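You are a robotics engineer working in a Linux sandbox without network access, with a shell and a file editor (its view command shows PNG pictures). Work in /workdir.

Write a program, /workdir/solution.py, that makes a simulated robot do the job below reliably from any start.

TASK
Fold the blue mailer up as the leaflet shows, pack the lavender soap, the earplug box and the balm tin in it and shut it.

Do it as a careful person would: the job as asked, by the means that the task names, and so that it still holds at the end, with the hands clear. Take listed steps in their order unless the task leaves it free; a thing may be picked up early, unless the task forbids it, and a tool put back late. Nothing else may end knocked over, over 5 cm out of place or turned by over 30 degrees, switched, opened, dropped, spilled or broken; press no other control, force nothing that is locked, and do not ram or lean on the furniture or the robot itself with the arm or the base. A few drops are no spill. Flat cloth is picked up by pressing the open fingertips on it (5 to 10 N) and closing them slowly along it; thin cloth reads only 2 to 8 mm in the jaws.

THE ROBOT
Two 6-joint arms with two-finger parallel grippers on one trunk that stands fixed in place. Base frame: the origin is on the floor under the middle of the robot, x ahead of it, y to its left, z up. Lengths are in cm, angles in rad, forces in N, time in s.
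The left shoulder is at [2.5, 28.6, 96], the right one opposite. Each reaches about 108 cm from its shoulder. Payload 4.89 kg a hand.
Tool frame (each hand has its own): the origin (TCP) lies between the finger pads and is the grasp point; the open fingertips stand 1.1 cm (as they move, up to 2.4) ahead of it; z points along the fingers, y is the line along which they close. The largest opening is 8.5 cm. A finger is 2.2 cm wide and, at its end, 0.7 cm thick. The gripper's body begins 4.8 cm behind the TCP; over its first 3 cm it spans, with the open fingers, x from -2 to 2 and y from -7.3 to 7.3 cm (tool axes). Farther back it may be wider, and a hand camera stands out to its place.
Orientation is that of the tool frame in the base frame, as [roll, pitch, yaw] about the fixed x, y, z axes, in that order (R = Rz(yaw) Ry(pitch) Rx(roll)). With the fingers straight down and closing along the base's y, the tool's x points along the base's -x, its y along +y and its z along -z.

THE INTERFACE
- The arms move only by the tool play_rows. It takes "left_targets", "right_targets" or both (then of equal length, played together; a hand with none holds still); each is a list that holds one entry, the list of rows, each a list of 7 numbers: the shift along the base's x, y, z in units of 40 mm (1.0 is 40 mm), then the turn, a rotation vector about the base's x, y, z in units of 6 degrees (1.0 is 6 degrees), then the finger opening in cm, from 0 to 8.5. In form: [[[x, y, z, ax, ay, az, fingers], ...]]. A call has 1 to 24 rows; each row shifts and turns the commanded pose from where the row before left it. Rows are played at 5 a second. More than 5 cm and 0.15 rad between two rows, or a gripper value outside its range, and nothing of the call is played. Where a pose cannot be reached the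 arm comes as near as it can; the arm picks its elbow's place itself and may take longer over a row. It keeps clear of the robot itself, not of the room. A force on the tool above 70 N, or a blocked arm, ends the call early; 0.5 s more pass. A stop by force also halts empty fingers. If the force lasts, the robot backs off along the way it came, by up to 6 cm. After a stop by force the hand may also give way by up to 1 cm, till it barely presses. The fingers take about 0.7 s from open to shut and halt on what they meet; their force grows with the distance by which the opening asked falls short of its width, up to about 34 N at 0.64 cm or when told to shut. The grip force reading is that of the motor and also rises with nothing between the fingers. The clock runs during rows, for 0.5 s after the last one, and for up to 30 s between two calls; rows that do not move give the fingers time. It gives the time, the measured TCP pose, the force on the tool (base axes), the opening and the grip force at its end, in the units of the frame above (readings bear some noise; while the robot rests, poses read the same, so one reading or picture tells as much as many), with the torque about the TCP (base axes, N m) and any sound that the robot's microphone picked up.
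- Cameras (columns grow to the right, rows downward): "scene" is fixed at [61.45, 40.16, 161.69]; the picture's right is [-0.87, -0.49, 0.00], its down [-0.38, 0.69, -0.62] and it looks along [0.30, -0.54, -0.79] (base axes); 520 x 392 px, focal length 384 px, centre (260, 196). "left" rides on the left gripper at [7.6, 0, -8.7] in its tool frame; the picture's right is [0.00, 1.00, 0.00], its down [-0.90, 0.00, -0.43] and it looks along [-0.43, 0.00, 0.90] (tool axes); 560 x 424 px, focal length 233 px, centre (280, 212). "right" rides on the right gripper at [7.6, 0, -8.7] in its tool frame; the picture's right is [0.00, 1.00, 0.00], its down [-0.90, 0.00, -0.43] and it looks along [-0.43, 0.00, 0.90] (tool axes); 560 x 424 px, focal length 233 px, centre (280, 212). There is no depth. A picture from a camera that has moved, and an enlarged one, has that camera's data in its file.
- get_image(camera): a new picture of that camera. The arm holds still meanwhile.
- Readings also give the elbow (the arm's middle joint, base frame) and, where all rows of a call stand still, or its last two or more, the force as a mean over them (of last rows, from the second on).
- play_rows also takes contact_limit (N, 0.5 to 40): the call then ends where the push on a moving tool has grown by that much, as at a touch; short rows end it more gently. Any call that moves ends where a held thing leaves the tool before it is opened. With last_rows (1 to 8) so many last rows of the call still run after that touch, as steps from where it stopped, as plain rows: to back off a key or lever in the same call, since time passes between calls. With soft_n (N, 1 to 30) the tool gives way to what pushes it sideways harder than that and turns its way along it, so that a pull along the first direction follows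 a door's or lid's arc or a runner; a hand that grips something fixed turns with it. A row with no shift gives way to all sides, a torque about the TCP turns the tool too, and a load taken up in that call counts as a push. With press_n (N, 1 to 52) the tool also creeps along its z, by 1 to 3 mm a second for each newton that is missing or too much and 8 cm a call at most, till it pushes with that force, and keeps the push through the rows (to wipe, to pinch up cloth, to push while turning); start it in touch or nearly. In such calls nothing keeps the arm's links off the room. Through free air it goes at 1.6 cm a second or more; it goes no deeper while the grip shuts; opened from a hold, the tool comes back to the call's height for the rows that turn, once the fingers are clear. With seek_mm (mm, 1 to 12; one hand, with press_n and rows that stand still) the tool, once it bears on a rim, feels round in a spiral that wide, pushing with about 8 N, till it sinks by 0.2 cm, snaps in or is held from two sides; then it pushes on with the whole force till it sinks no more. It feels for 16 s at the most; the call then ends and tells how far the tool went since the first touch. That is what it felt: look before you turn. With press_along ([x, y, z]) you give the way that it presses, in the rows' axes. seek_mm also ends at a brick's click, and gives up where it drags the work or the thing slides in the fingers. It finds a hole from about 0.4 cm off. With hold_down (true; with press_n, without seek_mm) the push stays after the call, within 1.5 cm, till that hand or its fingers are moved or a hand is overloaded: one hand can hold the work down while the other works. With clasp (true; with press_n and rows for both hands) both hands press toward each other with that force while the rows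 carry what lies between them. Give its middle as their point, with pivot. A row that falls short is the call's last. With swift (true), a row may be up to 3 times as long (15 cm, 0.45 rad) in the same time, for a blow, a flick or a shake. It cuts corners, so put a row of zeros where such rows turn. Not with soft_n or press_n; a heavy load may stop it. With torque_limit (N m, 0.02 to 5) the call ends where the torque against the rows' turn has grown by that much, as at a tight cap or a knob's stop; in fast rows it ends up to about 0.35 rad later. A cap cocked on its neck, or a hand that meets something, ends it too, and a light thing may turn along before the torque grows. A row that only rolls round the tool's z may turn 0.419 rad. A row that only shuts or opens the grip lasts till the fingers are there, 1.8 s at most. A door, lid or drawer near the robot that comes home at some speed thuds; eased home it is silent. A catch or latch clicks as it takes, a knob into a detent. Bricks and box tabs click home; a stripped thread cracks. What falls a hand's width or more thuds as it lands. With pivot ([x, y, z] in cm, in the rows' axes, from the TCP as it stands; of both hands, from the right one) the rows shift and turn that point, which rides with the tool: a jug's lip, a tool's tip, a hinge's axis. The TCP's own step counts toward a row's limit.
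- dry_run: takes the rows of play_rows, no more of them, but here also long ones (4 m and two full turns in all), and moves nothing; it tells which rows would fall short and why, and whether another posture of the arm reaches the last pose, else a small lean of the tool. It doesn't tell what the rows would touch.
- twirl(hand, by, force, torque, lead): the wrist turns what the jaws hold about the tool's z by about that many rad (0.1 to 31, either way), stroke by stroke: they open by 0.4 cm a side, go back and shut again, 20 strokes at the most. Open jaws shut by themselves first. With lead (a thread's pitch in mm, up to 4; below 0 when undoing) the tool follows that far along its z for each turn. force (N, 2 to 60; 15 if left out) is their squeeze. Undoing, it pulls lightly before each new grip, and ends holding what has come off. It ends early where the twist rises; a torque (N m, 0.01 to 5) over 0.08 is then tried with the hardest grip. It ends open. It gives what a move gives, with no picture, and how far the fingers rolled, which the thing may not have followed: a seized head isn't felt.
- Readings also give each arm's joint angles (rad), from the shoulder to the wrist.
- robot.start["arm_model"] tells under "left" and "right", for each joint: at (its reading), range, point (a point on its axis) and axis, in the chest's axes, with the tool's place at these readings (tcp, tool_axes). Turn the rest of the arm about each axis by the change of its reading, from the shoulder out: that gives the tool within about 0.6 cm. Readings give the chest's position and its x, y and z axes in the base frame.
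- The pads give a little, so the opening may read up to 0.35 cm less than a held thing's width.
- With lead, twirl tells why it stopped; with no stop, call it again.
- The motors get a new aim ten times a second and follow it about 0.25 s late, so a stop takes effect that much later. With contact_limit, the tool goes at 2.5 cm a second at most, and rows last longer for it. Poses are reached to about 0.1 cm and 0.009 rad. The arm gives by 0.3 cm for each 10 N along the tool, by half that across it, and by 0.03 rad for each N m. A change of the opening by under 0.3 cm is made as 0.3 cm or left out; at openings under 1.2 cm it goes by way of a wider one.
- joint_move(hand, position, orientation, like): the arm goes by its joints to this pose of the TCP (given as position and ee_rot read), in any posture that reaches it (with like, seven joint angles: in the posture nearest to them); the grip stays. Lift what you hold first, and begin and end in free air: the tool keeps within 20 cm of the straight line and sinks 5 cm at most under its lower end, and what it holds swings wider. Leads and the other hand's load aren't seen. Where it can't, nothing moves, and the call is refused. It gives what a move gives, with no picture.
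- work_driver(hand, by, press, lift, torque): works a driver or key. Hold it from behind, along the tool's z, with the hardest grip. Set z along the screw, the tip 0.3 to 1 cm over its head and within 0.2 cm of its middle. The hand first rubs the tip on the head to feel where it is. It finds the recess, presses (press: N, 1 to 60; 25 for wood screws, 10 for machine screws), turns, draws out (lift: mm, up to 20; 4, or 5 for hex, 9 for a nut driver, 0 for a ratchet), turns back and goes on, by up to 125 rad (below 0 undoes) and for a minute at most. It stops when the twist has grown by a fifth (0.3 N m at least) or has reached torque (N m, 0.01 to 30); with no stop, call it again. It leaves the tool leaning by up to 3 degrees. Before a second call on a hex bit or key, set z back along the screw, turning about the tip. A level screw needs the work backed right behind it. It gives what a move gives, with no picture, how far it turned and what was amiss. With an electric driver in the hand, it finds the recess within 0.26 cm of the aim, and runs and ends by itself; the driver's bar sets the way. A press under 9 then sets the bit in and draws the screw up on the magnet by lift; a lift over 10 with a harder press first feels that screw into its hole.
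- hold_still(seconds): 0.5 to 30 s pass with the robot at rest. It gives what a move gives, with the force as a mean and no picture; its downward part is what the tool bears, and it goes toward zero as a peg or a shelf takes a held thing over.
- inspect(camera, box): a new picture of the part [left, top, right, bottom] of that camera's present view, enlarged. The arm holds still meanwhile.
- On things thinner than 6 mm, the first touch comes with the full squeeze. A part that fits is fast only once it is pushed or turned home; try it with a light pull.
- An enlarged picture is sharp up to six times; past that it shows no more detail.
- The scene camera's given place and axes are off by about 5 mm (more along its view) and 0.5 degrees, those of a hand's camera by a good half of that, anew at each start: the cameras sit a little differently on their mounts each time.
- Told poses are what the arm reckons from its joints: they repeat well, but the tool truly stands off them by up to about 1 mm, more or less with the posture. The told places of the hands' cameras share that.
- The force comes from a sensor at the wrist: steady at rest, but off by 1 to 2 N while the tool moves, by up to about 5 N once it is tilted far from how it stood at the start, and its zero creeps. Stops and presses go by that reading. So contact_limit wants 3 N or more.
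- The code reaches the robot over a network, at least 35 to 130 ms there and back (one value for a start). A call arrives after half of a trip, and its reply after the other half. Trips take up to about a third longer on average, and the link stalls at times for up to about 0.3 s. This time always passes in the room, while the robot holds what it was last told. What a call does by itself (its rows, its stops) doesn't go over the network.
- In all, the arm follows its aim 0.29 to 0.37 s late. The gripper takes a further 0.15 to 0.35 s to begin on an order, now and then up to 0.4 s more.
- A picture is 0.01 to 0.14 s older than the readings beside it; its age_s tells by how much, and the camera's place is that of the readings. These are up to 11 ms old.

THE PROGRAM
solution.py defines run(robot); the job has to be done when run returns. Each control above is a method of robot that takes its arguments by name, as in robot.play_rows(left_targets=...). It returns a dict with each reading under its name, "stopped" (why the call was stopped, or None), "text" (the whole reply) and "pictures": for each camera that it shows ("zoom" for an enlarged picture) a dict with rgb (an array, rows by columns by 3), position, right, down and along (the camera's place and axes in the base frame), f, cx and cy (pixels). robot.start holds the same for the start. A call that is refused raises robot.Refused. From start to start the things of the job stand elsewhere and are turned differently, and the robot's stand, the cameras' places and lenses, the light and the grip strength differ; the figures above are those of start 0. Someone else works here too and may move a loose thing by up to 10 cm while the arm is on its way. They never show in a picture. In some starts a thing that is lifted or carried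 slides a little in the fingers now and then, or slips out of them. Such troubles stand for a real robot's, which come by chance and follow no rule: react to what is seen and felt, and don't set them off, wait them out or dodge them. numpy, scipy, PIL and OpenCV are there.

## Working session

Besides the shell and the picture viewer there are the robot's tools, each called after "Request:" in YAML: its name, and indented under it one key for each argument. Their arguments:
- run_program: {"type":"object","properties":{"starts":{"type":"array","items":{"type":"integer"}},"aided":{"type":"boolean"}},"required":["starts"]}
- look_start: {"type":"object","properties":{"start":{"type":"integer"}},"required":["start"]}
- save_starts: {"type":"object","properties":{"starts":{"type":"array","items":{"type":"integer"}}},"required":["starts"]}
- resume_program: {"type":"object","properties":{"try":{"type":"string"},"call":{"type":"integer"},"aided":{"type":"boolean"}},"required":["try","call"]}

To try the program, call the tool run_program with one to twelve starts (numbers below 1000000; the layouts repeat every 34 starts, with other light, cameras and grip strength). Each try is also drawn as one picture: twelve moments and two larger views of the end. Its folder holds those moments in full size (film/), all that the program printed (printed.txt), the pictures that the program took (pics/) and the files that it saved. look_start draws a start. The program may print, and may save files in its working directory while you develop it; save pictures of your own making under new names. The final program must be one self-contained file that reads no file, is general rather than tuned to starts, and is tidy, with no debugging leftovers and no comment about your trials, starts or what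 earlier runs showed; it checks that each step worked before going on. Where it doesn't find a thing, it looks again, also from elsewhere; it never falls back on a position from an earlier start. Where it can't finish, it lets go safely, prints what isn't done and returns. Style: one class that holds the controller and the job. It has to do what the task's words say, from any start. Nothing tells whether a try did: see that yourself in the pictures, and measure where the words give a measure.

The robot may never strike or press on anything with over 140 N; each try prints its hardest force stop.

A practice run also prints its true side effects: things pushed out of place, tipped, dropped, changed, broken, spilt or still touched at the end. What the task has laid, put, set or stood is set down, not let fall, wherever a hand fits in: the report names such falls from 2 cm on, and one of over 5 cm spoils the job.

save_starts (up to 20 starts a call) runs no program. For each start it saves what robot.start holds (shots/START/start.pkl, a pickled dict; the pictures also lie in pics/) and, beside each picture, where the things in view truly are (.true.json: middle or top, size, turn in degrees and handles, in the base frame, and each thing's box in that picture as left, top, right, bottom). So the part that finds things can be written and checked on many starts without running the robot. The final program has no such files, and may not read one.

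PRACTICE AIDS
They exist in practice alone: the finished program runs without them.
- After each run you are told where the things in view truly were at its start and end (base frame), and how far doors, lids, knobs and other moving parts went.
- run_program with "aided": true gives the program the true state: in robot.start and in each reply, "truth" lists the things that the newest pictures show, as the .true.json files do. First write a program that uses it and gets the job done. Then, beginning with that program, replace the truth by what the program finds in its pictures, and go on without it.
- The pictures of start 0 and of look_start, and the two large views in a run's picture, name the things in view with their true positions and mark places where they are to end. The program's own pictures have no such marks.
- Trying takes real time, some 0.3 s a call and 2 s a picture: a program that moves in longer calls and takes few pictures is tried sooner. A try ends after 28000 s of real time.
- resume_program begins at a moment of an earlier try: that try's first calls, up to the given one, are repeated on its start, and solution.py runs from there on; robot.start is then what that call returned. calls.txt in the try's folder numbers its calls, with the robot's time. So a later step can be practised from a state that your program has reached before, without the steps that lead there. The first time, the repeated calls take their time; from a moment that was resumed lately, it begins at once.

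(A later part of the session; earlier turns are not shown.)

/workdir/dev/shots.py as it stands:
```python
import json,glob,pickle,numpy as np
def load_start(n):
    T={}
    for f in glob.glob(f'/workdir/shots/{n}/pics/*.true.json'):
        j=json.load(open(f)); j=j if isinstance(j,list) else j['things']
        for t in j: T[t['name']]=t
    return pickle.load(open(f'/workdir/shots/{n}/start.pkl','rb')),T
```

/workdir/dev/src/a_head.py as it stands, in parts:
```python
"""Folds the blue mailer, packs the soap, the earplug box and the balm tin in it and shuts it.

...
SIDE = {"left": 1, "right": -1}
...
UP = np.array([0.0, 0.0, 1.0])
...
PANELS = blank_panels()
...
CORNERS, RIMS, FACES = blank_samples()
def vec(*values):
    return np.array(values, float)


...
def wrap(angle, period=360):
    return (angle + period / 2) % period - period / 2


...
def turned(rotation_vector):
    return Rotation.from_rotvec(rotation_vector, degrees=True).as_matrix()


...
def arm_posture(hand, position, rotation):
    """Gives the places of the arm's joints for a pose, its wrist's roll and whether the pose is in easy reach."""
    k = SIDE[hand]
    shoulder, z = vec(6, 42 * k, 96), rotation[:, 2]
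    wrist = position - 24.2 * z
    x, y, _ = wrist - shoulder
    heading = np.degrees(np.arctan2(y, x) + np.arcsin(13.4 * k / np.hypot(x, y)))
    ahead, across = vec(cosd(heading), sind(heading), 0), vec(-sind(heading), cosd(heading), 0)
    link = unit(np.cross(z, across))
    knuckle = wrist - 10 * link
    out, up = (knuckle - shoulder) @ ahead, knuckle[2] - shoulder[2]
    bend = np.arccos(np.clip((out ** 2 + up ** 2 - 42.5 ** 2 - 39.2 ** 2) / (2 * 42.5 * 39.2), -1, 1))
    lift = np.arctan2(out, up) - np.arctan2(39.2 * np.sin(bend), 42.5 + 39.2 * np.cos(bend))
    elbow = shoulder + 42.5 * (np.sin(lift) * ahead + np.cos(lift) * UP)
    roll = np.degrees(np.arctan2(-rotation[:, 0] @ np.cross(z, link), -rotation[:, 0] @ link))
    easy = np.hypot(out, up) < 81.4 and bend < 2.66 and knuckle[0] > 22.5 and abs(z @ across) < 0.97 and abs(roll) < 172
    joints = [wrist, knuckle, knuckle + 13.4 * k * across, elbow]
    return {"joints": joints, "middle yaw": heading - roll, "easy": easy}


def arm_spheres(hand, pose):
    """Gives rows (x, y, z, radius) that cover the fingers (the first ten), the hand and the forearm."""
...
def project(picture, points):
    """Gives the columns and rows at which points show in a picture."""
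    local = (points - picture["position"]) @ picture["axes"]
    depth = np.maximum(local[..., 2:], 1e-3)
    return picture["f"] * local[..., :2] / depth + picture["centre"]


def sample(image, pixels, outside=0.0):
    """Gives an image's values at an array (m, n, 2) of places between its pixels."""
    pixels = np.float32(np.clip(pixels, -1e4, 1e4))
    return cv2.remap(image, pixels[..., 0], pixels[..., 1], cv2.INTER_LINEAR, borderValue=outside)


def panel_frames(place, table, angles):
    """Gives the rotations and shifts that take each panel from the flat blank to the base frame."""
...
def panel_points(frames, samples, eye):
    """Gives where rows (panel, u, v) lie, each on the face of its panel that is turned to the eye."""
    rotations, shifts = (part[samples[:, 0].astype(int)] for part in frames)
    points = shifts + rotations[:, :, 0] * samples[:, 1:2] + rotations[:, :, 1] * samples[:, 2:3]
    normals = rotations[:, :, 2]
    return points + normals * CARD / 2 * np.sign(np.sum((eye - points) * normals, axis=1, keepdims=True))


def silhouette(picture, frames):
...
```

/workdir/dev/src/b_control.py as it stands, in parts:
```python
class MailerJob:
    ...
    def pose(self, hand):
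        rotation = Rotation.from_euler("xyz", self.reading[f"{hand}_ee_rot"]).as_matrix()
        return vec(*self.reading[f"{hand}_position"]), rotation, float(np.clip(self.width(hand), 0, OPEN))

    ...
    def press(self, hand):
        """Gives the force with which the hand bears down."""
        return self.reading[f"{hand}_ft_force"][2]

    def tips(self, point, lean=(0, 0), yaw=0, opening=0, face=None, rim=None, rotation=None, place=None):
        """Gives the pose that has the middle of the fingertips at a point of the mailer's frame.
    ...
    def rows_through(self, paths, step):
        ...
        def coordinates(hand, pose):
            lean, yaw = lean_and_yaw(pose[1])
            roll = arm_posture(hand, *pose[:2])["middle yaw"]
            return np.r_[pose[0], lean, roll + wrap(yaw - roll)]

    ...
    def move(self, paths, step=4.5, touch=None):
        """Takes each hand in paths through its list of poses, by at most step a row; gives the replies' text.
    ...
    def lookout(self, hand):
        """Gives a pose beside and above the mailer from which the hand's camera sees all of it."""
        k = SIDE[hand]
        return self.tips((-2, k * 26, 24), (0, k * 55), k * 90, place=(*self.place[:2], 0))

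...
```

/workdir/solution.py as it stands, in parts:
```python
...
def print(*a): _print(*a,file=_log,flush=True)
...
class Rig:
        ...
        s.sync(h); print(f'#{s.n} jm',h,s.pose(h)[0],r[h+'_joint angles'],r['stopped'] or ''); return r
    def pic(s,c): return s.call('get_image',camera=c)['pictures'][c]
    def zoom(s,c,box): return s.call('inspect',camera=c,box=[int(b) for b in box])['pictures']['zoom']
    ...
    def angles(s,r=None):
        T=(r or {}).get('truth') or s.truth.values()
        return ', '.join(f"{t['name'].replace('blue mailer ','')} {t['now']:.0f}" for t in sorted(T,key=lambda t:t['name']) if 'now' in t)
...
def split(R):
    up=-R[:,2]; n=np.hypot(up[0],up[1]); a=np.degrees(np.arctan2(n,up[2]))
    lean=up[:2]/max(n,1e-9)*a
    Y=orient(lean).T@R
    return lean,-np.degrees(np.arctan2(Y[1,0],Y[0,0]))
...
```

```bash
cd /workdir/dev/src && sed -i 's/"middle yaw": heading - roll/"yaw": heading - roll/; s/its wrist.s roll and whether/the yaw that they add up to and whether/' a_head.py && python3 - <<'E'
s=open('b_control.py').read()
s=s.replace('''            roll = arm_posture(hand, *pose[:2])["middle yaw"]
            return np.r_[pose[0], lean, roll + wrap(yaw - roll)]''','''            about = arm_posture(hand, *pose[:2])["yaw"]
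            return np.r_[pose[0], lean, about + wrap(yaw - about)]''')
open('b_control.py','w').write(s)
E
cat > c_sight.py <<'E'
    # ----- Sight -----

    def picture(self, camera):
        """Takes a picture and marks its pixels: 1 for blue card, -1 for other things, 0 where an arm is."""
        shot = self.call("get_image", camera=camera)["pictures"][camera]
        rgb = np.float32(shot["rgb"])
        axes = np.column_stack([shot["right"], shot["down"], shot["along"]])
        told = {"camera": camera, "told": (vec(*shot["position"]), axes), "rgb": rgb, "f": shot["f"],
                "centre": vec(shot["cx"], shot["cy"]) - 0.5}
        picture = self.mounted(told, self.mounts)
        height, width = rgb.shape[:2]
        pixels = np.dstack(np.meshgrid(np.arange(1.5, width, 4), np.arange(1.5, height, 4)))
        rays = np.dstack([(pixels - picture["centre"]) / picture["f"], np.ones(pixels.shape[:2])]) @ axes.T
        rays /= np.linalg.norm(rays, axis=2, keepdims=True)
        spheres = np.vstack([arm_spheres(hand, self.pose(hand)) for hand in SIDE])
        centres, radii = spheres[:, :3] - picture["position"], 1.1 * spheres[:, 3] + 0.2
        tangents = np.sum(centres ** 2, axis=1) - radii ** 2
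        hidden = ((rays @ centres.T > np.sqrt(np.abs(tangents))) & (tangents > 10)).any(axis=2)
        picture["free"] = cv2.resize(np.float32(~hidden), (width, height), interpolation=cv2.INTER_NEAREST)
        red, _, blue = cv2.split(cv2.GaussianBlur(rgb, (0, 0), 0.7))
        picture["tint"] = blue - red
        picture["card"] = np.clip((np.log((blue + 4) / (red + 4)) - 0.33) / 0.1, -1, 1) * picture["free"]
        return picture

    @staticmethod
    def mounted(picture, mounts):
        """Gives the picture with its camera's place put right for how the camera sits on its mount."""
        position, axes = picture["told"]
        mount = mounts.get(picture["camera"], np.zeros(6))
        return {**picture, "position": position + axes @ mount[:3], "axes": axes @ turned(mount[3:])}

    def search(self, pictures, reach, sweep):
        """Moves the mailer's model, by up to reach and sweep, to where most of it lies on blue card."""
        body = panel_points(panel_frames((0, 0, 0), self.table, self.angles.values()), FACES, 1000 * UP)[::2]
        for step in (4.0, 1.5, 0.5):
            shifts = np.arange(-reach, reach + 0.01, step)
            shifts = np.array([(x, y, 0) for x in shifts for y in shifts]) + vec(*self.place[:2], 0)
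            found = []
            for turn in self.place[2] + np.arange(-sweep, sweep + 0.01, 3 * step):
                points = (body @ turned(turn * UP).T)[None] + shifts[:, None]
                scores = sum(sample(picture["card"], project(picture, points)).sum(axis=1) for picture in pictures)
                found.append((scores.max(), *shifts[scores.argmax(), :2], wrap(turn)))
            self.place = vec(*max(found)[1:])
            reach, sweep = 1.5 * step, 4.5 * step

    def scan(self, pictures, name):
        """Turns one panel of the model to where it covers the most blue card and the least else."""
        def score(angle):
            frames = panel_frames(self.place, self.table, {**self.angles, name: angle}.values())
            covered = sum(np.vdot(silhouette(picture, frames), picture["card"]) for picture in pictures)
            return covered - 0.7 * abs(angle - self.angles[name])

        self.angles[name] = max([self.angles[name], *np.arange(0.0, 121, 5)], key=score)

    @staticmethod
    def match_rims(picture, frames, reach):
        """Looks for the card's rim within reach pixels of the model's outline.

        Gives the rim samples that were found, their pixels and normals, and how many should have shown."""
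        points = panel_points(frames, RIMS, picture["position"])
        rotations = frames[0][RIMS[:, 0].astype(int)]
        outward = rotations[:, :, 0] * RIMS[:, 3:4] + rotations[:, :, 1] * RIMS[:, 4:5]
        pixels = project(picture, points)
        along = project(picture, points + 0.1 * np.cross(rotations[:, :, 2], outward)) - pixels
        normals = along[:, ::-1] * (1, -1) / (np.linalg.norm(along, axis=1, keepdims=True) + 1e-9)
        normals *= np.sign(np.sum(normals * (project(picture, points + 0.1 * outward) - pixels), axis=1, keepdims=True))

        def across(image, offsets):
            return sample(image, pixels[:, None] + normals[:, None] * np.array(offsets)[:, None])

        model = silhouette(picture, frames)
        due = ((across(model, [2.5, 4.5]).max(axis=1) < 0.3) & (across(model, [-2, -3.5]).min(axis=1) > 0.7)
               & (across(picture["free"], [-4, 4]).min(axis=1) > 0.5))
        offsets = np.arange(-reach, reach + 0.01, 0.25)
        drop = across(picture["tint"], offsets - 0.75) - across(picture["tint"], offsets + 0.75)
        rim = (across(picture["card"], offsets - 2) > 0.3) & (across(picture["card"], offsets + 2) < -0.3)
        best = np.argmax(np.where(rim, drop * (1 - 0.3 * np.abs(offsets) / reach), 0), axis=1)
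        found = due & rim[np.arange(len(best)), best] & (np.abs(offsets[best]) < reach)
        return RIMS[found], (pixels + normals * offsets[best, None])[found], normals[found], due.sum()

    def fit(self, pictures, loose=(), calibrate=False):
        """Fits the mailer's place and folds, and the cameras' mounts if asked, to the card's rims.

        Gives the share of the model's outline that lies on a rim."""
        def unpack(values):
            return panel_frames(values[:3], self.table, values[3:-12]), dict(zip(SIDE, values[-12:].reshape(2, 6)))

        def state(change):
            values = start.copy()
            values[free] += change * spread[free]
            return values

        def errors(change):
            frames, mounts = unpack(state(change))
            parts = [change]
            for picture, (rims, pixels, normals, _) in zip(pictures, matches):
                view = self.mounted(picture, mounts)
                parts.append(np.sum((project(view, panel_points(frames, rims, view["position"])) - pixels) * normals, 1))
            return np.concatenate(parts)

        start = np.r_[self.place, list(self.angles.values()), np.ravel(list(self.mounts.values()))]
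        folds = [20 if name in loose else 2 if self.angles[name] else 0 for name in PANELS]
        spread = np.r_[3, 3, 10, folds, np.full(12, 0.2 if calibrate else 0)]
        free = spread > 0
        change = np.zeros(free.sum())
        for reach in (12, 6, 3, 2):
            frames, mounts = unpack(state(change))
            matches = [self.match_rims(self.mounted(picture, mounts), frames, reach) for picture in pictures]
            change = least_squares(errors, change, loss="soft_l1", f_scale=reach / 4, diff_step=None, max_nfev=8).x
        values = state(change)
        self.place, self.mounts = values[:3], unpack(values)[1]
        self.angles = dict(zip(PANELS, values[3:-12]))
        return sum(len(match[0]) for match in matches) / max(30, sum(match[3] for match in matches))

    def look(self, hands=tuple(SIDE), loose=()):
        """Finds the mailer, and the angles of the loose panels, from the lookouts of these hands."""
        for _ in range(3):
            self.move({hand: [self.lookout(hand)] for hand in hands})
            pictures = [self.picture(hand) for hand in hands]
            expected = self.place, dict(self.angles)
            for reach in (0, 14):
                self.place, self.angles = expected[0], dict(expected[1])
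                if reach:
                    self.search(pictures, reach, 40)
                for name in loose:
                    self.scan(pictures, name)
                if self.fit(pictures, loose) > 0.7:
                    return
        raise RuntimeError("the mailer isn't seen as it should be")

E
cat > /workdir/dev/wrap.py <<'E'


# ================= dev only =================
import pickle as _pickle, time as _time
np.set_printoptions(precision=2, suppress=True, linewidth=200)
_log=open('log.txt','w')
def log(*a): print(*a,file=_log,flush=True)
TN={'lid wing':'wing','tuck flap':'flap','lid flap':'flap'}
def short(n): return ''.join(w[0] for w in n.split()).upper()+('g' if 'wing' in n else '')
class Dev(MailerJob):
    def __init__(s,robot):
        super().__init__(robot); s.truth={}; s.n=0; s.shots=[]; s.take(robot.start); s.loud=False
    def take(s,r):
        for t in r.get('truth') or []:
            n=t['name'].replace('blue mailer ','')
            for a,b in TN.items(): n=n.replace(a,b)
            s.truth[n]=t
    def call(s,control,**k):
        r=super().call(control,**k); s.n+=1; s.take(r)
        ex=' | '.join(l for l in r['text'].split('\n') if l.startswith('heard'))
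        if r.get('stopped') or ex: log(f'   #{s.n}',str(r.get('stopped'))[:90],ex)
        if control=='get_image':
            p=dict(r['pictures'][k['camera']])
            _pickle.dump(dict(camera=k['camera'],shot=p,reading={a:b for a,b in r.items() if a not in('pictures','text')},truth=dict(s.truth),place=s.place,angles=dict(s.angles),mounts=s.mounts),open(f'shot{s.n:03d}.pkl','wb'))
        return r
    def true_place(s):
        m=s.truth['blue mailer']; return vec(*m['centre'][:2],wrap(m['yaw']+90))
    def true_angles(s): return {n:s.truth[n]['now'] if n in s.truth and 'now' in s.truth[n] else 0. for n in PANELS}
    def note(s,tag=''):
        f=lambda h:'%.0f %.0f %.0f w%.2f'%(*s.reading[h+'_ft_force'],s.width(h))
        T=''
        if 'blue mailer' in s.truth:
            T=' '.join(f'{short(n)}={a:.0f}' for n,a in s.true_angles().items() if abs(a)>2.5)+' | d %.1f %.1f %.0f'%tuple(s.true_place()-s.place)
        log(f'#{s.n} t={s.reading["t"]:.0f}',tag,'|',T,'| L',f('left'),'R',f('right'))
E
cat > /workdir/dev/mk2.sh <<'E'
#!/bin/bash
cd /workdir; cat dev/src/[a-d]_*.py dev/wrap.py - > solution.py
E
chmod +x /workdir/dev/mk2.sh; cd /workdir; grep -h -o '"name": "blue mailer [a-z ]*"' shots/*/pics/*.true.json | sort | uniq -c; grep -n heard runs/027*/log.txt | head -3; cat runs/030_start20/log.txt | head -20
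```

```text
     36 "name": "blue mailer back wall"
     87 "name": "blue mailer front wall"
    102 "name": "blue mailer inside"
     27 "name": "blue mailer left back ear"
     96 "name": "blue mailer left front ear"
     81 "name": "blue mailer left inner wall"
      3 "name": "blue mailer left lid wing"
     60 "name": "blue mailer left outer wall"
     72 "name": "blue mailer left wall top"
     15 "name": "blue mailer lid"
     60 "name": "blue mailer right back ear"
     99 "name": "blue mailer right front ear"
     99 "name": "blue mailer right inner wall"
     39 "name": "blue mailer right lid wing"
     99 "name": "blue mailer right outer wall"
     99 "name": "blue mailer right wall top"
4:     heard: click 0.91 22.9 [-1.29 -7.92  4.08]
20:     heard: click 0.96 24.4 [-1.05  8.05  3.88]
#2 steadied | BW=90 FW=90 LLW=86 RLW=86 TF=68 | 0.0 0.0 0.1 -90 0 | L -1.5 -0.8 -0.1 R -6.0 -1.1 17.9
#3 behind lid | BW=90 FW=90 LLW=86 RLW=86 TF=68 | 0.0 0.0 0.1 -90 0 | L -0.6 0.5 -0.6 R -5.2 -1.0 17.8
#4 30 | FW=90 LLW=88 L=26 RLW=88 TF=68 | 0.0 0.0 0.2 -90 0 | L 2.6 1.3 -0.5 R -5.3 -0.8 17.8
      0.0 27.3 [ 2.79  0.31 17.34]
#5 60 | FW=90 LLW=89 L=57 RLW=89 TF=68 | 0.0 0.0 0.1 -90 0 | L 0.7 -0.2 1.0 R -5.1 -0.5 17.6
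      0.0 26.4 [-0.59  0.32 14.63]
#6 79 | FW=90 LLW=89 L=76 RLW=89 TF=68 | 0.0 0.0 0.1 -90 0 | L 0.4 0.2 1.7 R -4.7 -0.5 17.8
      0.0 27.1 [-1.78  0.32 12.05]
#8 creased | BW=91 FW=90 LLW=89 L=45 RLW=89 TF=68 | 0.0 0.0 0.1 -90 0 | L -0.7 -0.8 0.4 R -4.3 -0.7 17.6
#11 (47, 80) | FW=90 LLW=89 L=45 RLW=89 TF=81 | 0.0 0.0 0.1 -90 0 | L -2.4 -0.4 0.8 R -4.2 -0.5 17.6
      0.0 26.6 [-6.74  0.32 14.79]
#12 (41, 118) | FW=90 LLW=88 L=43 RLW=89 TF=115 | 0.0 0.0 0.1 -90 0 | L -3.4 -0.4 1.0 R -3.9 -0.7 17.2
      0.0 26.4 [-4.67  0.28 13.95]
#13 (58, 118) | FW=90 LLW=89 L=61 RLW=89 TF=116 | 0.0 0.0 0.1 -90 0 | L -3.4 -0.2 1.4 R -3.7 -0.7 17.5
      0.0 22.8 [-5.43  0.33 11.14]
#15 tucked | FW=90 LLW=89 L=60 RLW=89 TF=108 | 0.0 0.0 0.1 -90 0 | L -0.5 0.1 -0.4 R -3.6 -0.5 17.7
#17 75 | FW=90 LLW=89 L=73 RLW=89 TF=103 | 0.0 0.0 0.1 -90 0 | L -0.4 0.9 1.3 R -3.0 -0.6 17.4
      0.0 26.9 [-2.31  0.32 12.86]
#18 85 | FW=90 LLW=89 L=83 RLW=89 TF=96 | 0.0 0.0 0.1 -90 0 | L 0.0 -0.6 1.7 R -3.4 -0.5 17.7
      0.0 26.8 [-2.65  0.32 11.28]
```

```bash
cd /workdir && dev/mk2.sh <<'E'
def run(robot):
    s=Dev(robot)
    s.place=vec(78,-10,0)
    t=_time.process_time()
    s.search([s.picture(c) for c in ('scene','left','right')],44,180)
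    s.note('search %.1f'%(_time.process_time()-t))
    place=(*s.place[:2],0)
    for view in (lambda k:((2,k*14,26),(0,k*15),-k*90), lambda k:((80-place[0],k*31,30),(0,0),0), lambda k:((-2,k*26,24),(0,k*55),k*90)):
        s.move({h:[s.tips(*view(k),place=place)] for h,k in SIDE.items()})
        for h in SIDE: s.picture(h)
    s.note('end')
E
cat > dev/fake2.py <<'E'
"""a robot that only follows the rows"""
import sys,pickle,json,numpy as np,os,glob
from scipy.spatial.transform import Rotation as Rot
sys.path.insert(0,'/workdir'); sys.path.insert(0,'/workdir/dev')
from shots import load_start
class Fake:
    class Refused(Exception): pass
    def __init__(f,n):
        f.start,f.T=load_start(n); f.s=dict(f.start); f.s['text']=''; f.s['stopped']=None
        f.s['truth']=f.start['truth']=list(f.T.values())
    def play_rows(f,**k):
        for h in('left','right'):
            rows=k.get(h+'_targets',[[]])[0]
            assert len(rows)<=24
            for r in rows:
                assert np.linalg.norm(r[:3])*4<=5 and np.radians(np.linalg.norm(r[3:6])*6)<=0.15 and 0<=r[6]<=8.5,r
                f.s[h+'_position']=np.array(f.s[h+'_position'])+4*np.array(r[:3])
                f.s[h+'_ee_rot']=(Rot.from_rotvec(np.radians(6*np.array(r[3:6])))*Rot.from_euler('xyz',f.s[h+'_ee_rot'])).as_euler('xyz'); f.s[h+'_gripper_width']=r[6]
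            n=len(rows) or locals().get('n',0)
        f.s['t']+=0.6+0.2*max(len(k.get(h+'_targets',[[]])[0]) for h in('left','right'))
        return dict(f.s)
    def hold_still(f,seconds): f.s['t']+=seconds; return dict(f.s)
    def get_image(f,camera): return dict(f.s,pictures=f.start['pictures'])
if __name__=='__main__':
    os.makedirs('/tmp/fk',exist_ok=True); os.chdir('/tmp/fk')
    import solution as S
    for n in map(int,sys.argv[1:]):
        try: S.run(Fake(n))
        except RuntimeError as e: print(n,'ERR',e)
    print(open('log.txt').read())
E
python3 dev/fake2.py $(seq 0 33) | grep -v end
```

```text
11 ERR the left arm can't reach there
29 ERR the left arm can't reach there
#3 t=0 search 0.3 |  | d -0.0 -0.4 0 | L 0 0 -0 w8.53 R -0 0 0 w8.53
#3 t=0 search 0.2 |  | d -0.2 -0.2 0 | L -0 0 0 w8.53 R 0 0 0 w8.53
#3 t=0 search 0.2 |  | d -0.0 -0.2 1 | L -0 -0 0 w8.51 R 0 0 -0 w8.51
#3 t=0 search 0.2 |  | d 0.0 0.1 1 | L 0 -0 -0 w8.51 R -0 0 0 w8.51
#3 t=0 search 0.2 |  | d -0.2 -0.6 -1 | L -0 -0 0 w8.51 R 0 0 0 w8.51
#3 t=0 search 0.2 |  | d -0.0 0.0 0 | L 0 0 0 w8.51 R 0 0 0 w8.51
#3 t=0 search 0.2 |  | d 0.0 -0.4 -0 | L -0 0 -0 w8.51 R 0 0 -0 w8.51
#3 t=0 search 0.2 |  | d 0.0 -0.4 2 | L 0 -0 -0 w8.51 R 0 0 0 w8.51
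#3 t=0 search 0.2 |  | d -0.2 -1.4 1 | L 0 -0 -0 w8.52 R 0 0 0 w8.52
#3 t=0 search 0.2 |  | d 0.8 -3.1 1 | L 0 0 0 w8.51 R 0 0 0 w8.51
#3 t=0 search 0.2 |  | d 0.3 0.2 0 | L 0 0 -0 w8.50 R -0 0 0 w8.50
#3 t=0 search 0.2 |  | d -0.2 -1.6 -3 | L 0 -0 -0 w8.51 R 0 0 -0 w8.51
#3 t=0 search 0.2 |  | d 0.2 -0.1 1 | L 0 0 0 w8.52 R 0 0 0 w8.52
#3 t=0 search 0.2 |  | d -0.3 -0.2 0 | L 0 0 0 w8.53 R -0 0 -0 w8.53
#3 t=0 search 0.2 |  | d -0.8 -1.2 -1 | L 0 0 0 w8.53 R 0 0 -0 w8.53
#3 t=0 search 0.2 |  | d -0.2 -0.1 1 | L 0 0 0 w8.50 R -0 0 0 w8.50
#3 t=0 search 0.2 |  | d -0.0 0.2 0 | L -0 0 -0 w8.50 R 0 0 0 w8.50
#3 t=0 search 0.2 |  | d -0.0 -0.8 0 | L 0 -0 0 w8.52 R 0 0 -0 w8.52
#3 t=0 search 0.2 |  | d 0.2 -0.1 -0 | L 0 -0 0 w8.52 R -0 -0 0 w8.52
#3 t=0 search 0.2 |  | d -0.8 0.2 1 | L 0 -0 -0 w8.51 R -0 -0 0 w8.51
#3 t=0 search 0.2 |  | d 0.0 -0.1 1 | L 0 -0 0 w8.52 R 0 0 -0 w8.52
#3 t=0 search 0.2 |  | d 0.7 0.4 1 | L 0 -0 0 w8.51 R 0 -0 -0 w8.51
#3 t=0 search 0.2 |  | d -0.0 -0.4 -0 | L 0 -0 -0 w8.53 R 0 0 0 w8.53
#3 t=0 search 0.2 |  | d 0.2 -0.2 -0 | L -0 -0 0 w8.51 R 0 0 -0 w8.51
#3 t=0 search 0.2 |  | d 0.2 -0.1 1 | L -0 -0 0 w8.52 R 0 -0 0 w8.52
#3 t=0 search 0.2 |  | d 0.2 0.2 1 | L 0 -0 0 w8.53 R 0 0 0 w8.53
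#3 t=0 search 0.2 |  | d 0.2 -0.6 1 | L 0 -0 -0 w8.51 R 0 -0 0 w8.51
#3 t=0 search 0.2 |  | d -0.2 0.2 0 | L -0 -0 0 w8.53 R 0 -0 0 w8.53
#3 t=0 search 0.2 |  | d -0.7 -0.5 -0 | L 0 0 -0 w8.51 R 0 0 0 w8.51
#3 t=0 search 0.2 |  | d 0.2 0.5 1 | L 0 0 0 w8.52 R -0 -0 0 w8.52
#3 t=0 search 0.2 |  | d -0.2 -0.3 -0 | L 0 -0 -0 w8.50 R -0 0 -0 w8.50
#3 t=0 search 0.2 |  | d -0.5 0.1 -1 | L -0 0 0 w8.50 R -0 0 0 w8.50
#3 t=0 search 0.2 |  | d 0.2 -0.4 -0 | L -0 -0 -0 w8.53 R -0 0 0 w8.53
#3 t=0 search 0.2 |  | d 0.0 -0.2 1 | L 0 -0 0 w8.53 R 0 0 0 w8.53
```

```bash
cd /workdir && for r in 024 025 026 027 028 029; do echo "== $r"; sed -n '/^@guard/,$p' runs/${r}_start20/solution.py; done; cat runs/025_start20/log.txt | cut -c1-190; cat runs/027_start20/log.txt | cut -c1-190
```

```text
== 024
@guard
def run(robot):
    s=Steps(robot)
    s.slide((60.0,-4.5),-90)
    s.back_wall()
    s.front_wall()
    s.ear('right',-1); s.ear('right',1)
    s.square_up('right'); s.see()
    s.side_wall('right')
    s.move(left=[s.hold('left',10,0,8),s.at((-3,18,14),(-10,25))]); s.note('free'); s.locate(); s.see()
    s.square_up('left'); s.see()
    s.ear('left',-1,88); s.ear('left',1,88); s.see()
    s.side_wall('left'); s.see()
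== 025
@guard
def run(robot):
    s=Steps(robot); s.locate(); s.grip['right']=0; s.grip['left']=8.5
    s.pinch_ears('right'); s.see(); s.pic('left')
    s.move(left=[s.hold('left',10,0,8),s.at((-3,18,14),(-10,25))]); s.sync('left'); s.note('free'); s.locate(); s.see()
    s.ear('left',-1,90); s.ear('left',1,90); s.see()
    s.side_wall('left'); s.see()
    s.move(right=[s.at((0.1,-8,0.6),(-8,0),0,3)]*4+[s.at((-1,-8,12),(-8,0),0,3),s.at((-5,-16,12),(-20,-20),0,0)]); s.note('swapped'); s.locate()
    s.side_wall('right'); s.see()
== 026
@guard
def run(robot):
    s=Steps(robot); s.locate(); s.grip['right']=0; s.grip['left']=7
    s.go('right',s.cmd['right'][0]+A(0,0,1.1),step=0.3); s.sync('right'); s.note('eased')
    s.roll_in('left'); s.see()
    s.move(right=[s.at((0.1,-8,0.8),(-8,0),0,3)]*4+[s.at((-1,-8,12),(-8,0),0,3),s.at((-5,-16,12),(-20,-20),0,0)]); s.note('swapped'); s.locate()
    s.side_wall('right'); s.roll_in('right'); s.see()
== 027
@guard
def run(robot):
    s=Steps(robot); s.locate(); s.grip['right']=0.3; s.grip['left']=0.3
    for W in ('right','left'):
        for g in (1.25,0.3,1.25,1.6,0.3):
            r=s.play({W:[(None,None,g)]*4},verbose=False); s.say(r,W,(W,g))
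    for W in ('right','left'):
        r=s.play({W:[(None,None,1.25)]*4},verbose=False)
        for i in range(3):
            r=s.go(W,s.cmd[W][0]+A(0,0,-0.4),step=0.3,verbose=False); s.say(r,W,'down')
        r=s.go(W,s.cmd[W][0]+A(0,0,2),step=0.5,verbose=False); s.say(r,W,'up')
    s.move(**{W:[s.at((-1,8*SG[W],3),(-5,0),0,3)]*3+[s.at((-1,8*SG[W],12),(-5,0),0,3),s.at((-5,20*SG[W],14),(-10,20*SG[W]),0,0)] for W in SG}); s.note('free'); s.see(); s.pic('left'); s.pic('right')
== 028
@guard
def run(robot):
    s=Steps(robot); s.locate(); s.grip['right']=0; s.grip['left']=0
    s.carry((65,-4.5),-90); s.locate()
    z=s.pack('left','lavender soap',0.3); z=s.pack('left','earplug box',z); z=s.pack('right','balm tin',z); s.see(); s.locate()
    s.take_wall('left'); s.flap('right'); s.wing('right'); s.see((0,0,8))
    s.take_wall('right'); s.leave_wall('left'); s.wing('left'); s.leave_wall('right'); s.see((0,0,8)); s.locate()
    s.shut('left'); s.see()
== 029
@guard
def run(robot):
    s=Steps(robot); s.locate(); s.grip['right']=5; s.grip['left']=4.3
    s.take_wall('right'); s.flap('left'); s.wing('left'); s.see((0,0,8))
    s.take_wall('left'); s.leave_wall('right'); s.wing('right'); s.leave_wall('left'); s.see((0,0,8)); s.locate()
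    s.shut('left'); s.see()
#1 round ears | BW=77 FW=79 RBE=94 RFE=99 | 0.0 0.0 0.1 -89 0 | L -3.1 1.7 24.3 R 0.2 0.2 0.2
#2 pinched | BW=76 FW=79 RBE=90 RFE=90 | 0.0 0.0 0.2 -89 0 | L -3.1 1.8 23.8 R 1.4 -0.0 0.1
      0.29 28.5 [-0.3  -7.97  3.79]
#3 drawn down | BW=89 FW=92 RBE=90 RFE=90 | 0.0 0.0 0.1 -89 0 | L -2.3 1.6 23.3 R -4.9 -1.2 17.8
      0.31 28.6 [-0.3  -7.97  2.79]
#7 free | BW=89 FW=92 RBE=90 RFE=90 | 0.0 0.0 0.2 -89 0 | L -0.6 -0.5 0.1 R -3.3 -1.7 18.4
#10 90 | BW=89 FW=92 LFE=84 RBE=91 RFE=90 | 0.4 -0.0 0.2 -91 0 | L -1.7 1.5 -0.3 R -1.4 -1.2 17.4
#11 172 | BW=89 FW=92 LFE=172 RBE=90 RFE=90 | 0.1 -0.0 0.2 -89 0 | L 2.8 1.7 -0.5 R -3.2 0.2 19.2
#13 released | BW=89 FW=92 RBE=90 RFE=90 | 0.1 -0.0 0.2 -89 0 | L -0.9 -0.7 0.6 R -2.5 0.2 18.8
#15 90 | BW=89 FW=92 LBE=85 LFE=100 RBE=90 RFE=90 | -0.1 0.1 0.2 -87 0 | L -0.6 0.7 0.2 R -1.7 0.8 17.0
#16 172 | BW=89 FW=92 LBE=171 LFE=100 RBE=90 RFE=90 | 0.0 0.0 0.1 -88 0 | L -1.3 -0.2 0.1 R -1.1 0.3 18.1
#18 released | BW=89 FW=92 RBE=90 RFE=90 | 0.0 0.0 0.2 -88 0 | L -0.3 -0.7 0.0 R -0.9 0.0 17.9
#21 hooked | BW=89 FW=92 LFE=100 RBE=90 RFE=90 | 0.0 0.0 0.2 -88 0 | L -1.4 -0.7 -0.1 R -1.0 -0.4 18.7
#22 15 | BW=89 FW=92 LFE=100 LOW=9 RBE=90 RFE=90 | 0.1 -0.0 0.2 -88 1 | L -1.7 0.2 -0.8 R -1.1 -0.7 17.0
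#23 50 | BW=89 FW=92 LFE=100 LOW=44 RBE=90 RFE=90 | 0.2 -0.0 0.3 -89 1 | L -2.2 -0.1 -1.2 R -0.8 -1.1 19.2
#24 92 | BW=89 FW=92 LBE=99 LFE=100 LOW=88 RBE=90 RFE=90 | 0.3 -0.0 0.2 -89 1 | L -0.9 1.2 -0.4 R -0.6 0.0 17.0
#25 opened | BW=89 FW=92 LIW=3 LOW=86 LWT=4 RBE=90 RFE=90 | 0.3 -0.0 0.2 -89 0 | L -0.8 0.3 -0.1 R 0.1 0.9 18.2
#26 90 | FW=92 LBE=99 LFE=100 LIW=22 LOW=90 LWT=65 RBE=90 RFE=90 | 0.2 -0.0 0.1 -89 0 | L 0.0 1.3 2.7 R 0.1 0.9 17.7
#27 150 | FW=91 LBE=96 LFE=97 LIW=80 LOW=90 LWT=71 RBE=90 RFE=90 | 0.2 -0.0 0.1 -89 0 | L -0.2 -1.1 1.9 R 0.5 0.7 18.4
ABORT STOP stopped in row 21 (left hand): the held thing left the tool; the commanded pose is now the measured one
#1 ('right', 1.25) | BW=87 FW=89 LBE=90 LFE=90 LIW=103 LOW=90 LWT=77 RBE=90 RFE=90 RIW=101 ROW=90 RWT=79 | 0.0 0.0 0.2 -89 0 | L 1.1 2.6 4.5 R 0.6 -2.6 1.3
      1.27 1.1 [-1.3  -7.79  4.11]
#2 ('right', 0.3) | BW=87 FW=89 LBE=90 LFE=90 LIW=103 LOW=90 LWT=77 RBE=90 RFE=90 RIW=100 ROW=90 RWT=80 | 0.0 0.1 0.2 -89 0 | L -1.4 5.0 6.8 R -0.9 -6.6 1.3
     heard: click 0.91 22.9 [-1.29 -7.92  4.08]
#3 ('right', 1.25) | BW=87 FW=89 LBE=90 LFE=90 LIW=103 LOW=90 LWT=78 RBE=90 RFE=90 RIW=100 ROW=90 RWT=80 | 0.0 0.0 0.2 -89 0 | L -0.6 3.3 5.5 R -0.2 -2.2 -0.7
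      1.27 1.1 [-1.22 -7.76  4.09]
#4 ('right', 1.6) | BW=88 FW=89 LBE=90 LFE=90 LIW=102 LOW=90 LWT=78 RBE=90 RFE=90 RIW=100 ROW=90 RWT=80 | 0.0 0.0 0.1 -89 0 | L 0.3 1.3 4.8 R 0.2 0.5 -0.2
      1.56 0.0 [-1.23 -7.73  4.12]
#5 ('right', 0.3) | BW=88 FW=89 LBE=90 LFE=90 LIW=102 LOW=90 LWT=78 RBE=90 RFE=90 RIW=100 ROW=90 RWT=80 | 0.0 0.0 0.2 -89 0 | L -0.0 3.5 6.2 R 0.6 -6.4 0.3
      0.96 23.1 [-1.24 -7.9   4.08]
#6 ('left', 1.25) | BW=88 FW=89 LBE=90 LFE=90 LIW=101 LOW=90 LWT=78 RBE=90 RFE=90 RIW=100 ROW=90 RWT=80 | 0.0 0.2 0.2 -89 0 | L -0.6 2.3 -0.3 R 0.6 -2.3 0.1
      1.27 1.6 [-1.1   7.99  3.89]
#7 ('left', 0.3) | BW=88 FW=89 LBE=90 LFE=90 LIW=101 LOW=90 LWT=79 RBE=90 RFE=90 RIW=100 ROW=90 RWT=80 | 0.0 0.1 0.2 -89 0 | L -1.0 6.5 1.2 R 0.3 -4.7 0.3
      0.96 23.6 [-1.07  8.06  3.92]
#8 ('left', 1.25) | BW=88 FW=89 LBE=90 LFE=90 LIW=100 LOW=90 LWT=80 RBE=90 RFE=90 RIW=100 ROW=90 RWT=80 | 0.0 0.2 0.2 -89 0 | L -0.4 3.5 0.5 R 0.7 -3.4 -0.3
      1.27 1.9 [-1.07  7.94  3.87]
#9 ('left', 1.6) | BW=88 FW=89 LBE=90 LFE=90 LIW=100 LOW=90 LWT=80 RBE=90 RFE=90 RIW=100 ROW=90 RWT=80 | 0.0 0.3 0.2 -89 0 | L 0.0 1.1 -1.2 R 0.5 -1.1 0.0
      1.61 0.5 [-1.09  7.91  3.92]
#10 ('left', 0.3) | BW=88 FW=89 LBE=90 LFE=90 LIW=100 LOW=90 LWT=80 RBE=90 RFE=90 RIW=100 ROW=90 RWT=80 | 0.0 0.1 0.2 -89 0 | L 0.2 6.0 0.1 R 0.4 -5.7 0.2
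     heard: click 0.96 24.4 [-1.05  8.05  3.88]
#12 down | BW=89 FW=89 LBE=90 LFE=90 LIW=100 LOW=90 LWT=80 RBE=90 RFE=90 RIW=99 ROW=90 RWT=81 | 0.0 0.0 0.1 -89 0 | L -0.6 3.6 -0.3 R 0.9 -4.8 2.5
      1.32 1.7 [-1.18 -7.79  3.79]
#13 down | BW=89 FW=89 LBE=90 LFE=90 LIW=100 LOW=90 LWT=80 RBE=90 RFE=90 RIW=99 ROW=90 RWT=81 | 0.0 0.0 0.1 -89 0 | L -0.6 3.2 -0.1 R 0.5 -3.8 2.3
      1.27 1.9 [-1.22 -7.83  3.48]
#14 down | BW=89 FW=89 LBE=90 LFE=90 LIW=100 LOW=90 LWT=80 RBE=90 RFE=90 RIW=99 ROW=90 RWT=81 | 0.0 0.0 0.2 -89 0 | L -0.2 3.3 -0.5 R -1.5 -4.9 9.2
      1.32 2.4 [-1.19 -7.79  3.37]
#15 up | BW=89 FW=89 LBE=90 LFE=90 LIW=99 LOW=90 LWT=81 RBE=90 RFE=90 RIW=98 ROW=90 RWT=81 | 0.1 -0.1 0.4 -89 1 | L -0.1 3.3 1.2 R 0.7 -3.5 -3.6
      1.27 2.4 [-1.25 -7.84  4.81]
#17 down | BW=89 FW=89 LBE=90 LFE=90 LIW=98 LOW=90 LWT=81 RBE=90 RFE=90 RIW=98 ROW=90 RWT=81 | 0.0 0.0 0.4 -89 2 | L -0.4 1.7 1.0 R 0.8 -0.7 -1.2
      1.25 0.7 [-1.09  7.9   3.55]
#18 down | BW=89 FW=89 LBE=90 LFE=90 LIW=98 LOW=90 LWT=81 RBE=90 RFE=90 RIW=98 ROW=90 RWT=81 | 0.0 0.0 0.4 -89 2 | L -1.3 1.4 4.8 R 0.8 -1.0 -1.5
      1.25 0.2 [-1.07  7.91  3.38]
#19 down | BW=89 FW=89 LBE=90 LFE=90 LIW=92 LOW=90 LWT=87 RBE=90 RFE=90 RIW=98 ROW=90 RWT=81 | 0.0 0.0 0.4 -89 2 | L -3.1 2.3 11.9 R 0.7 -1.2 -1.7
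      1.27 0.8 [-1.06  7.86  3.3 ]
#20 up | BW=89 FW=89 LBE=90 LFE=90 LIW=92 LOW=90 LWT=87 RBE=90 RFE=90 RIW=98 ROW=90 RWT=81 | -0.1 0.2 0.9 -89 5 | L -0.6 1.6 -1.6 R 0.8 -1.6 -0.3
      1.27 0.9 [-1.09  7.94  4.67]
#21 free | LBE=90 LFE=90 LIW=92 LOW=90 LWT=87 RBE=90 RFE=90 RIW=98 ROW=90 RWT=81 | 0.2 0.3 0.1 -89 0 | L -0.7 -0.1 0.8 R 0.3 0.5 -1.1
```

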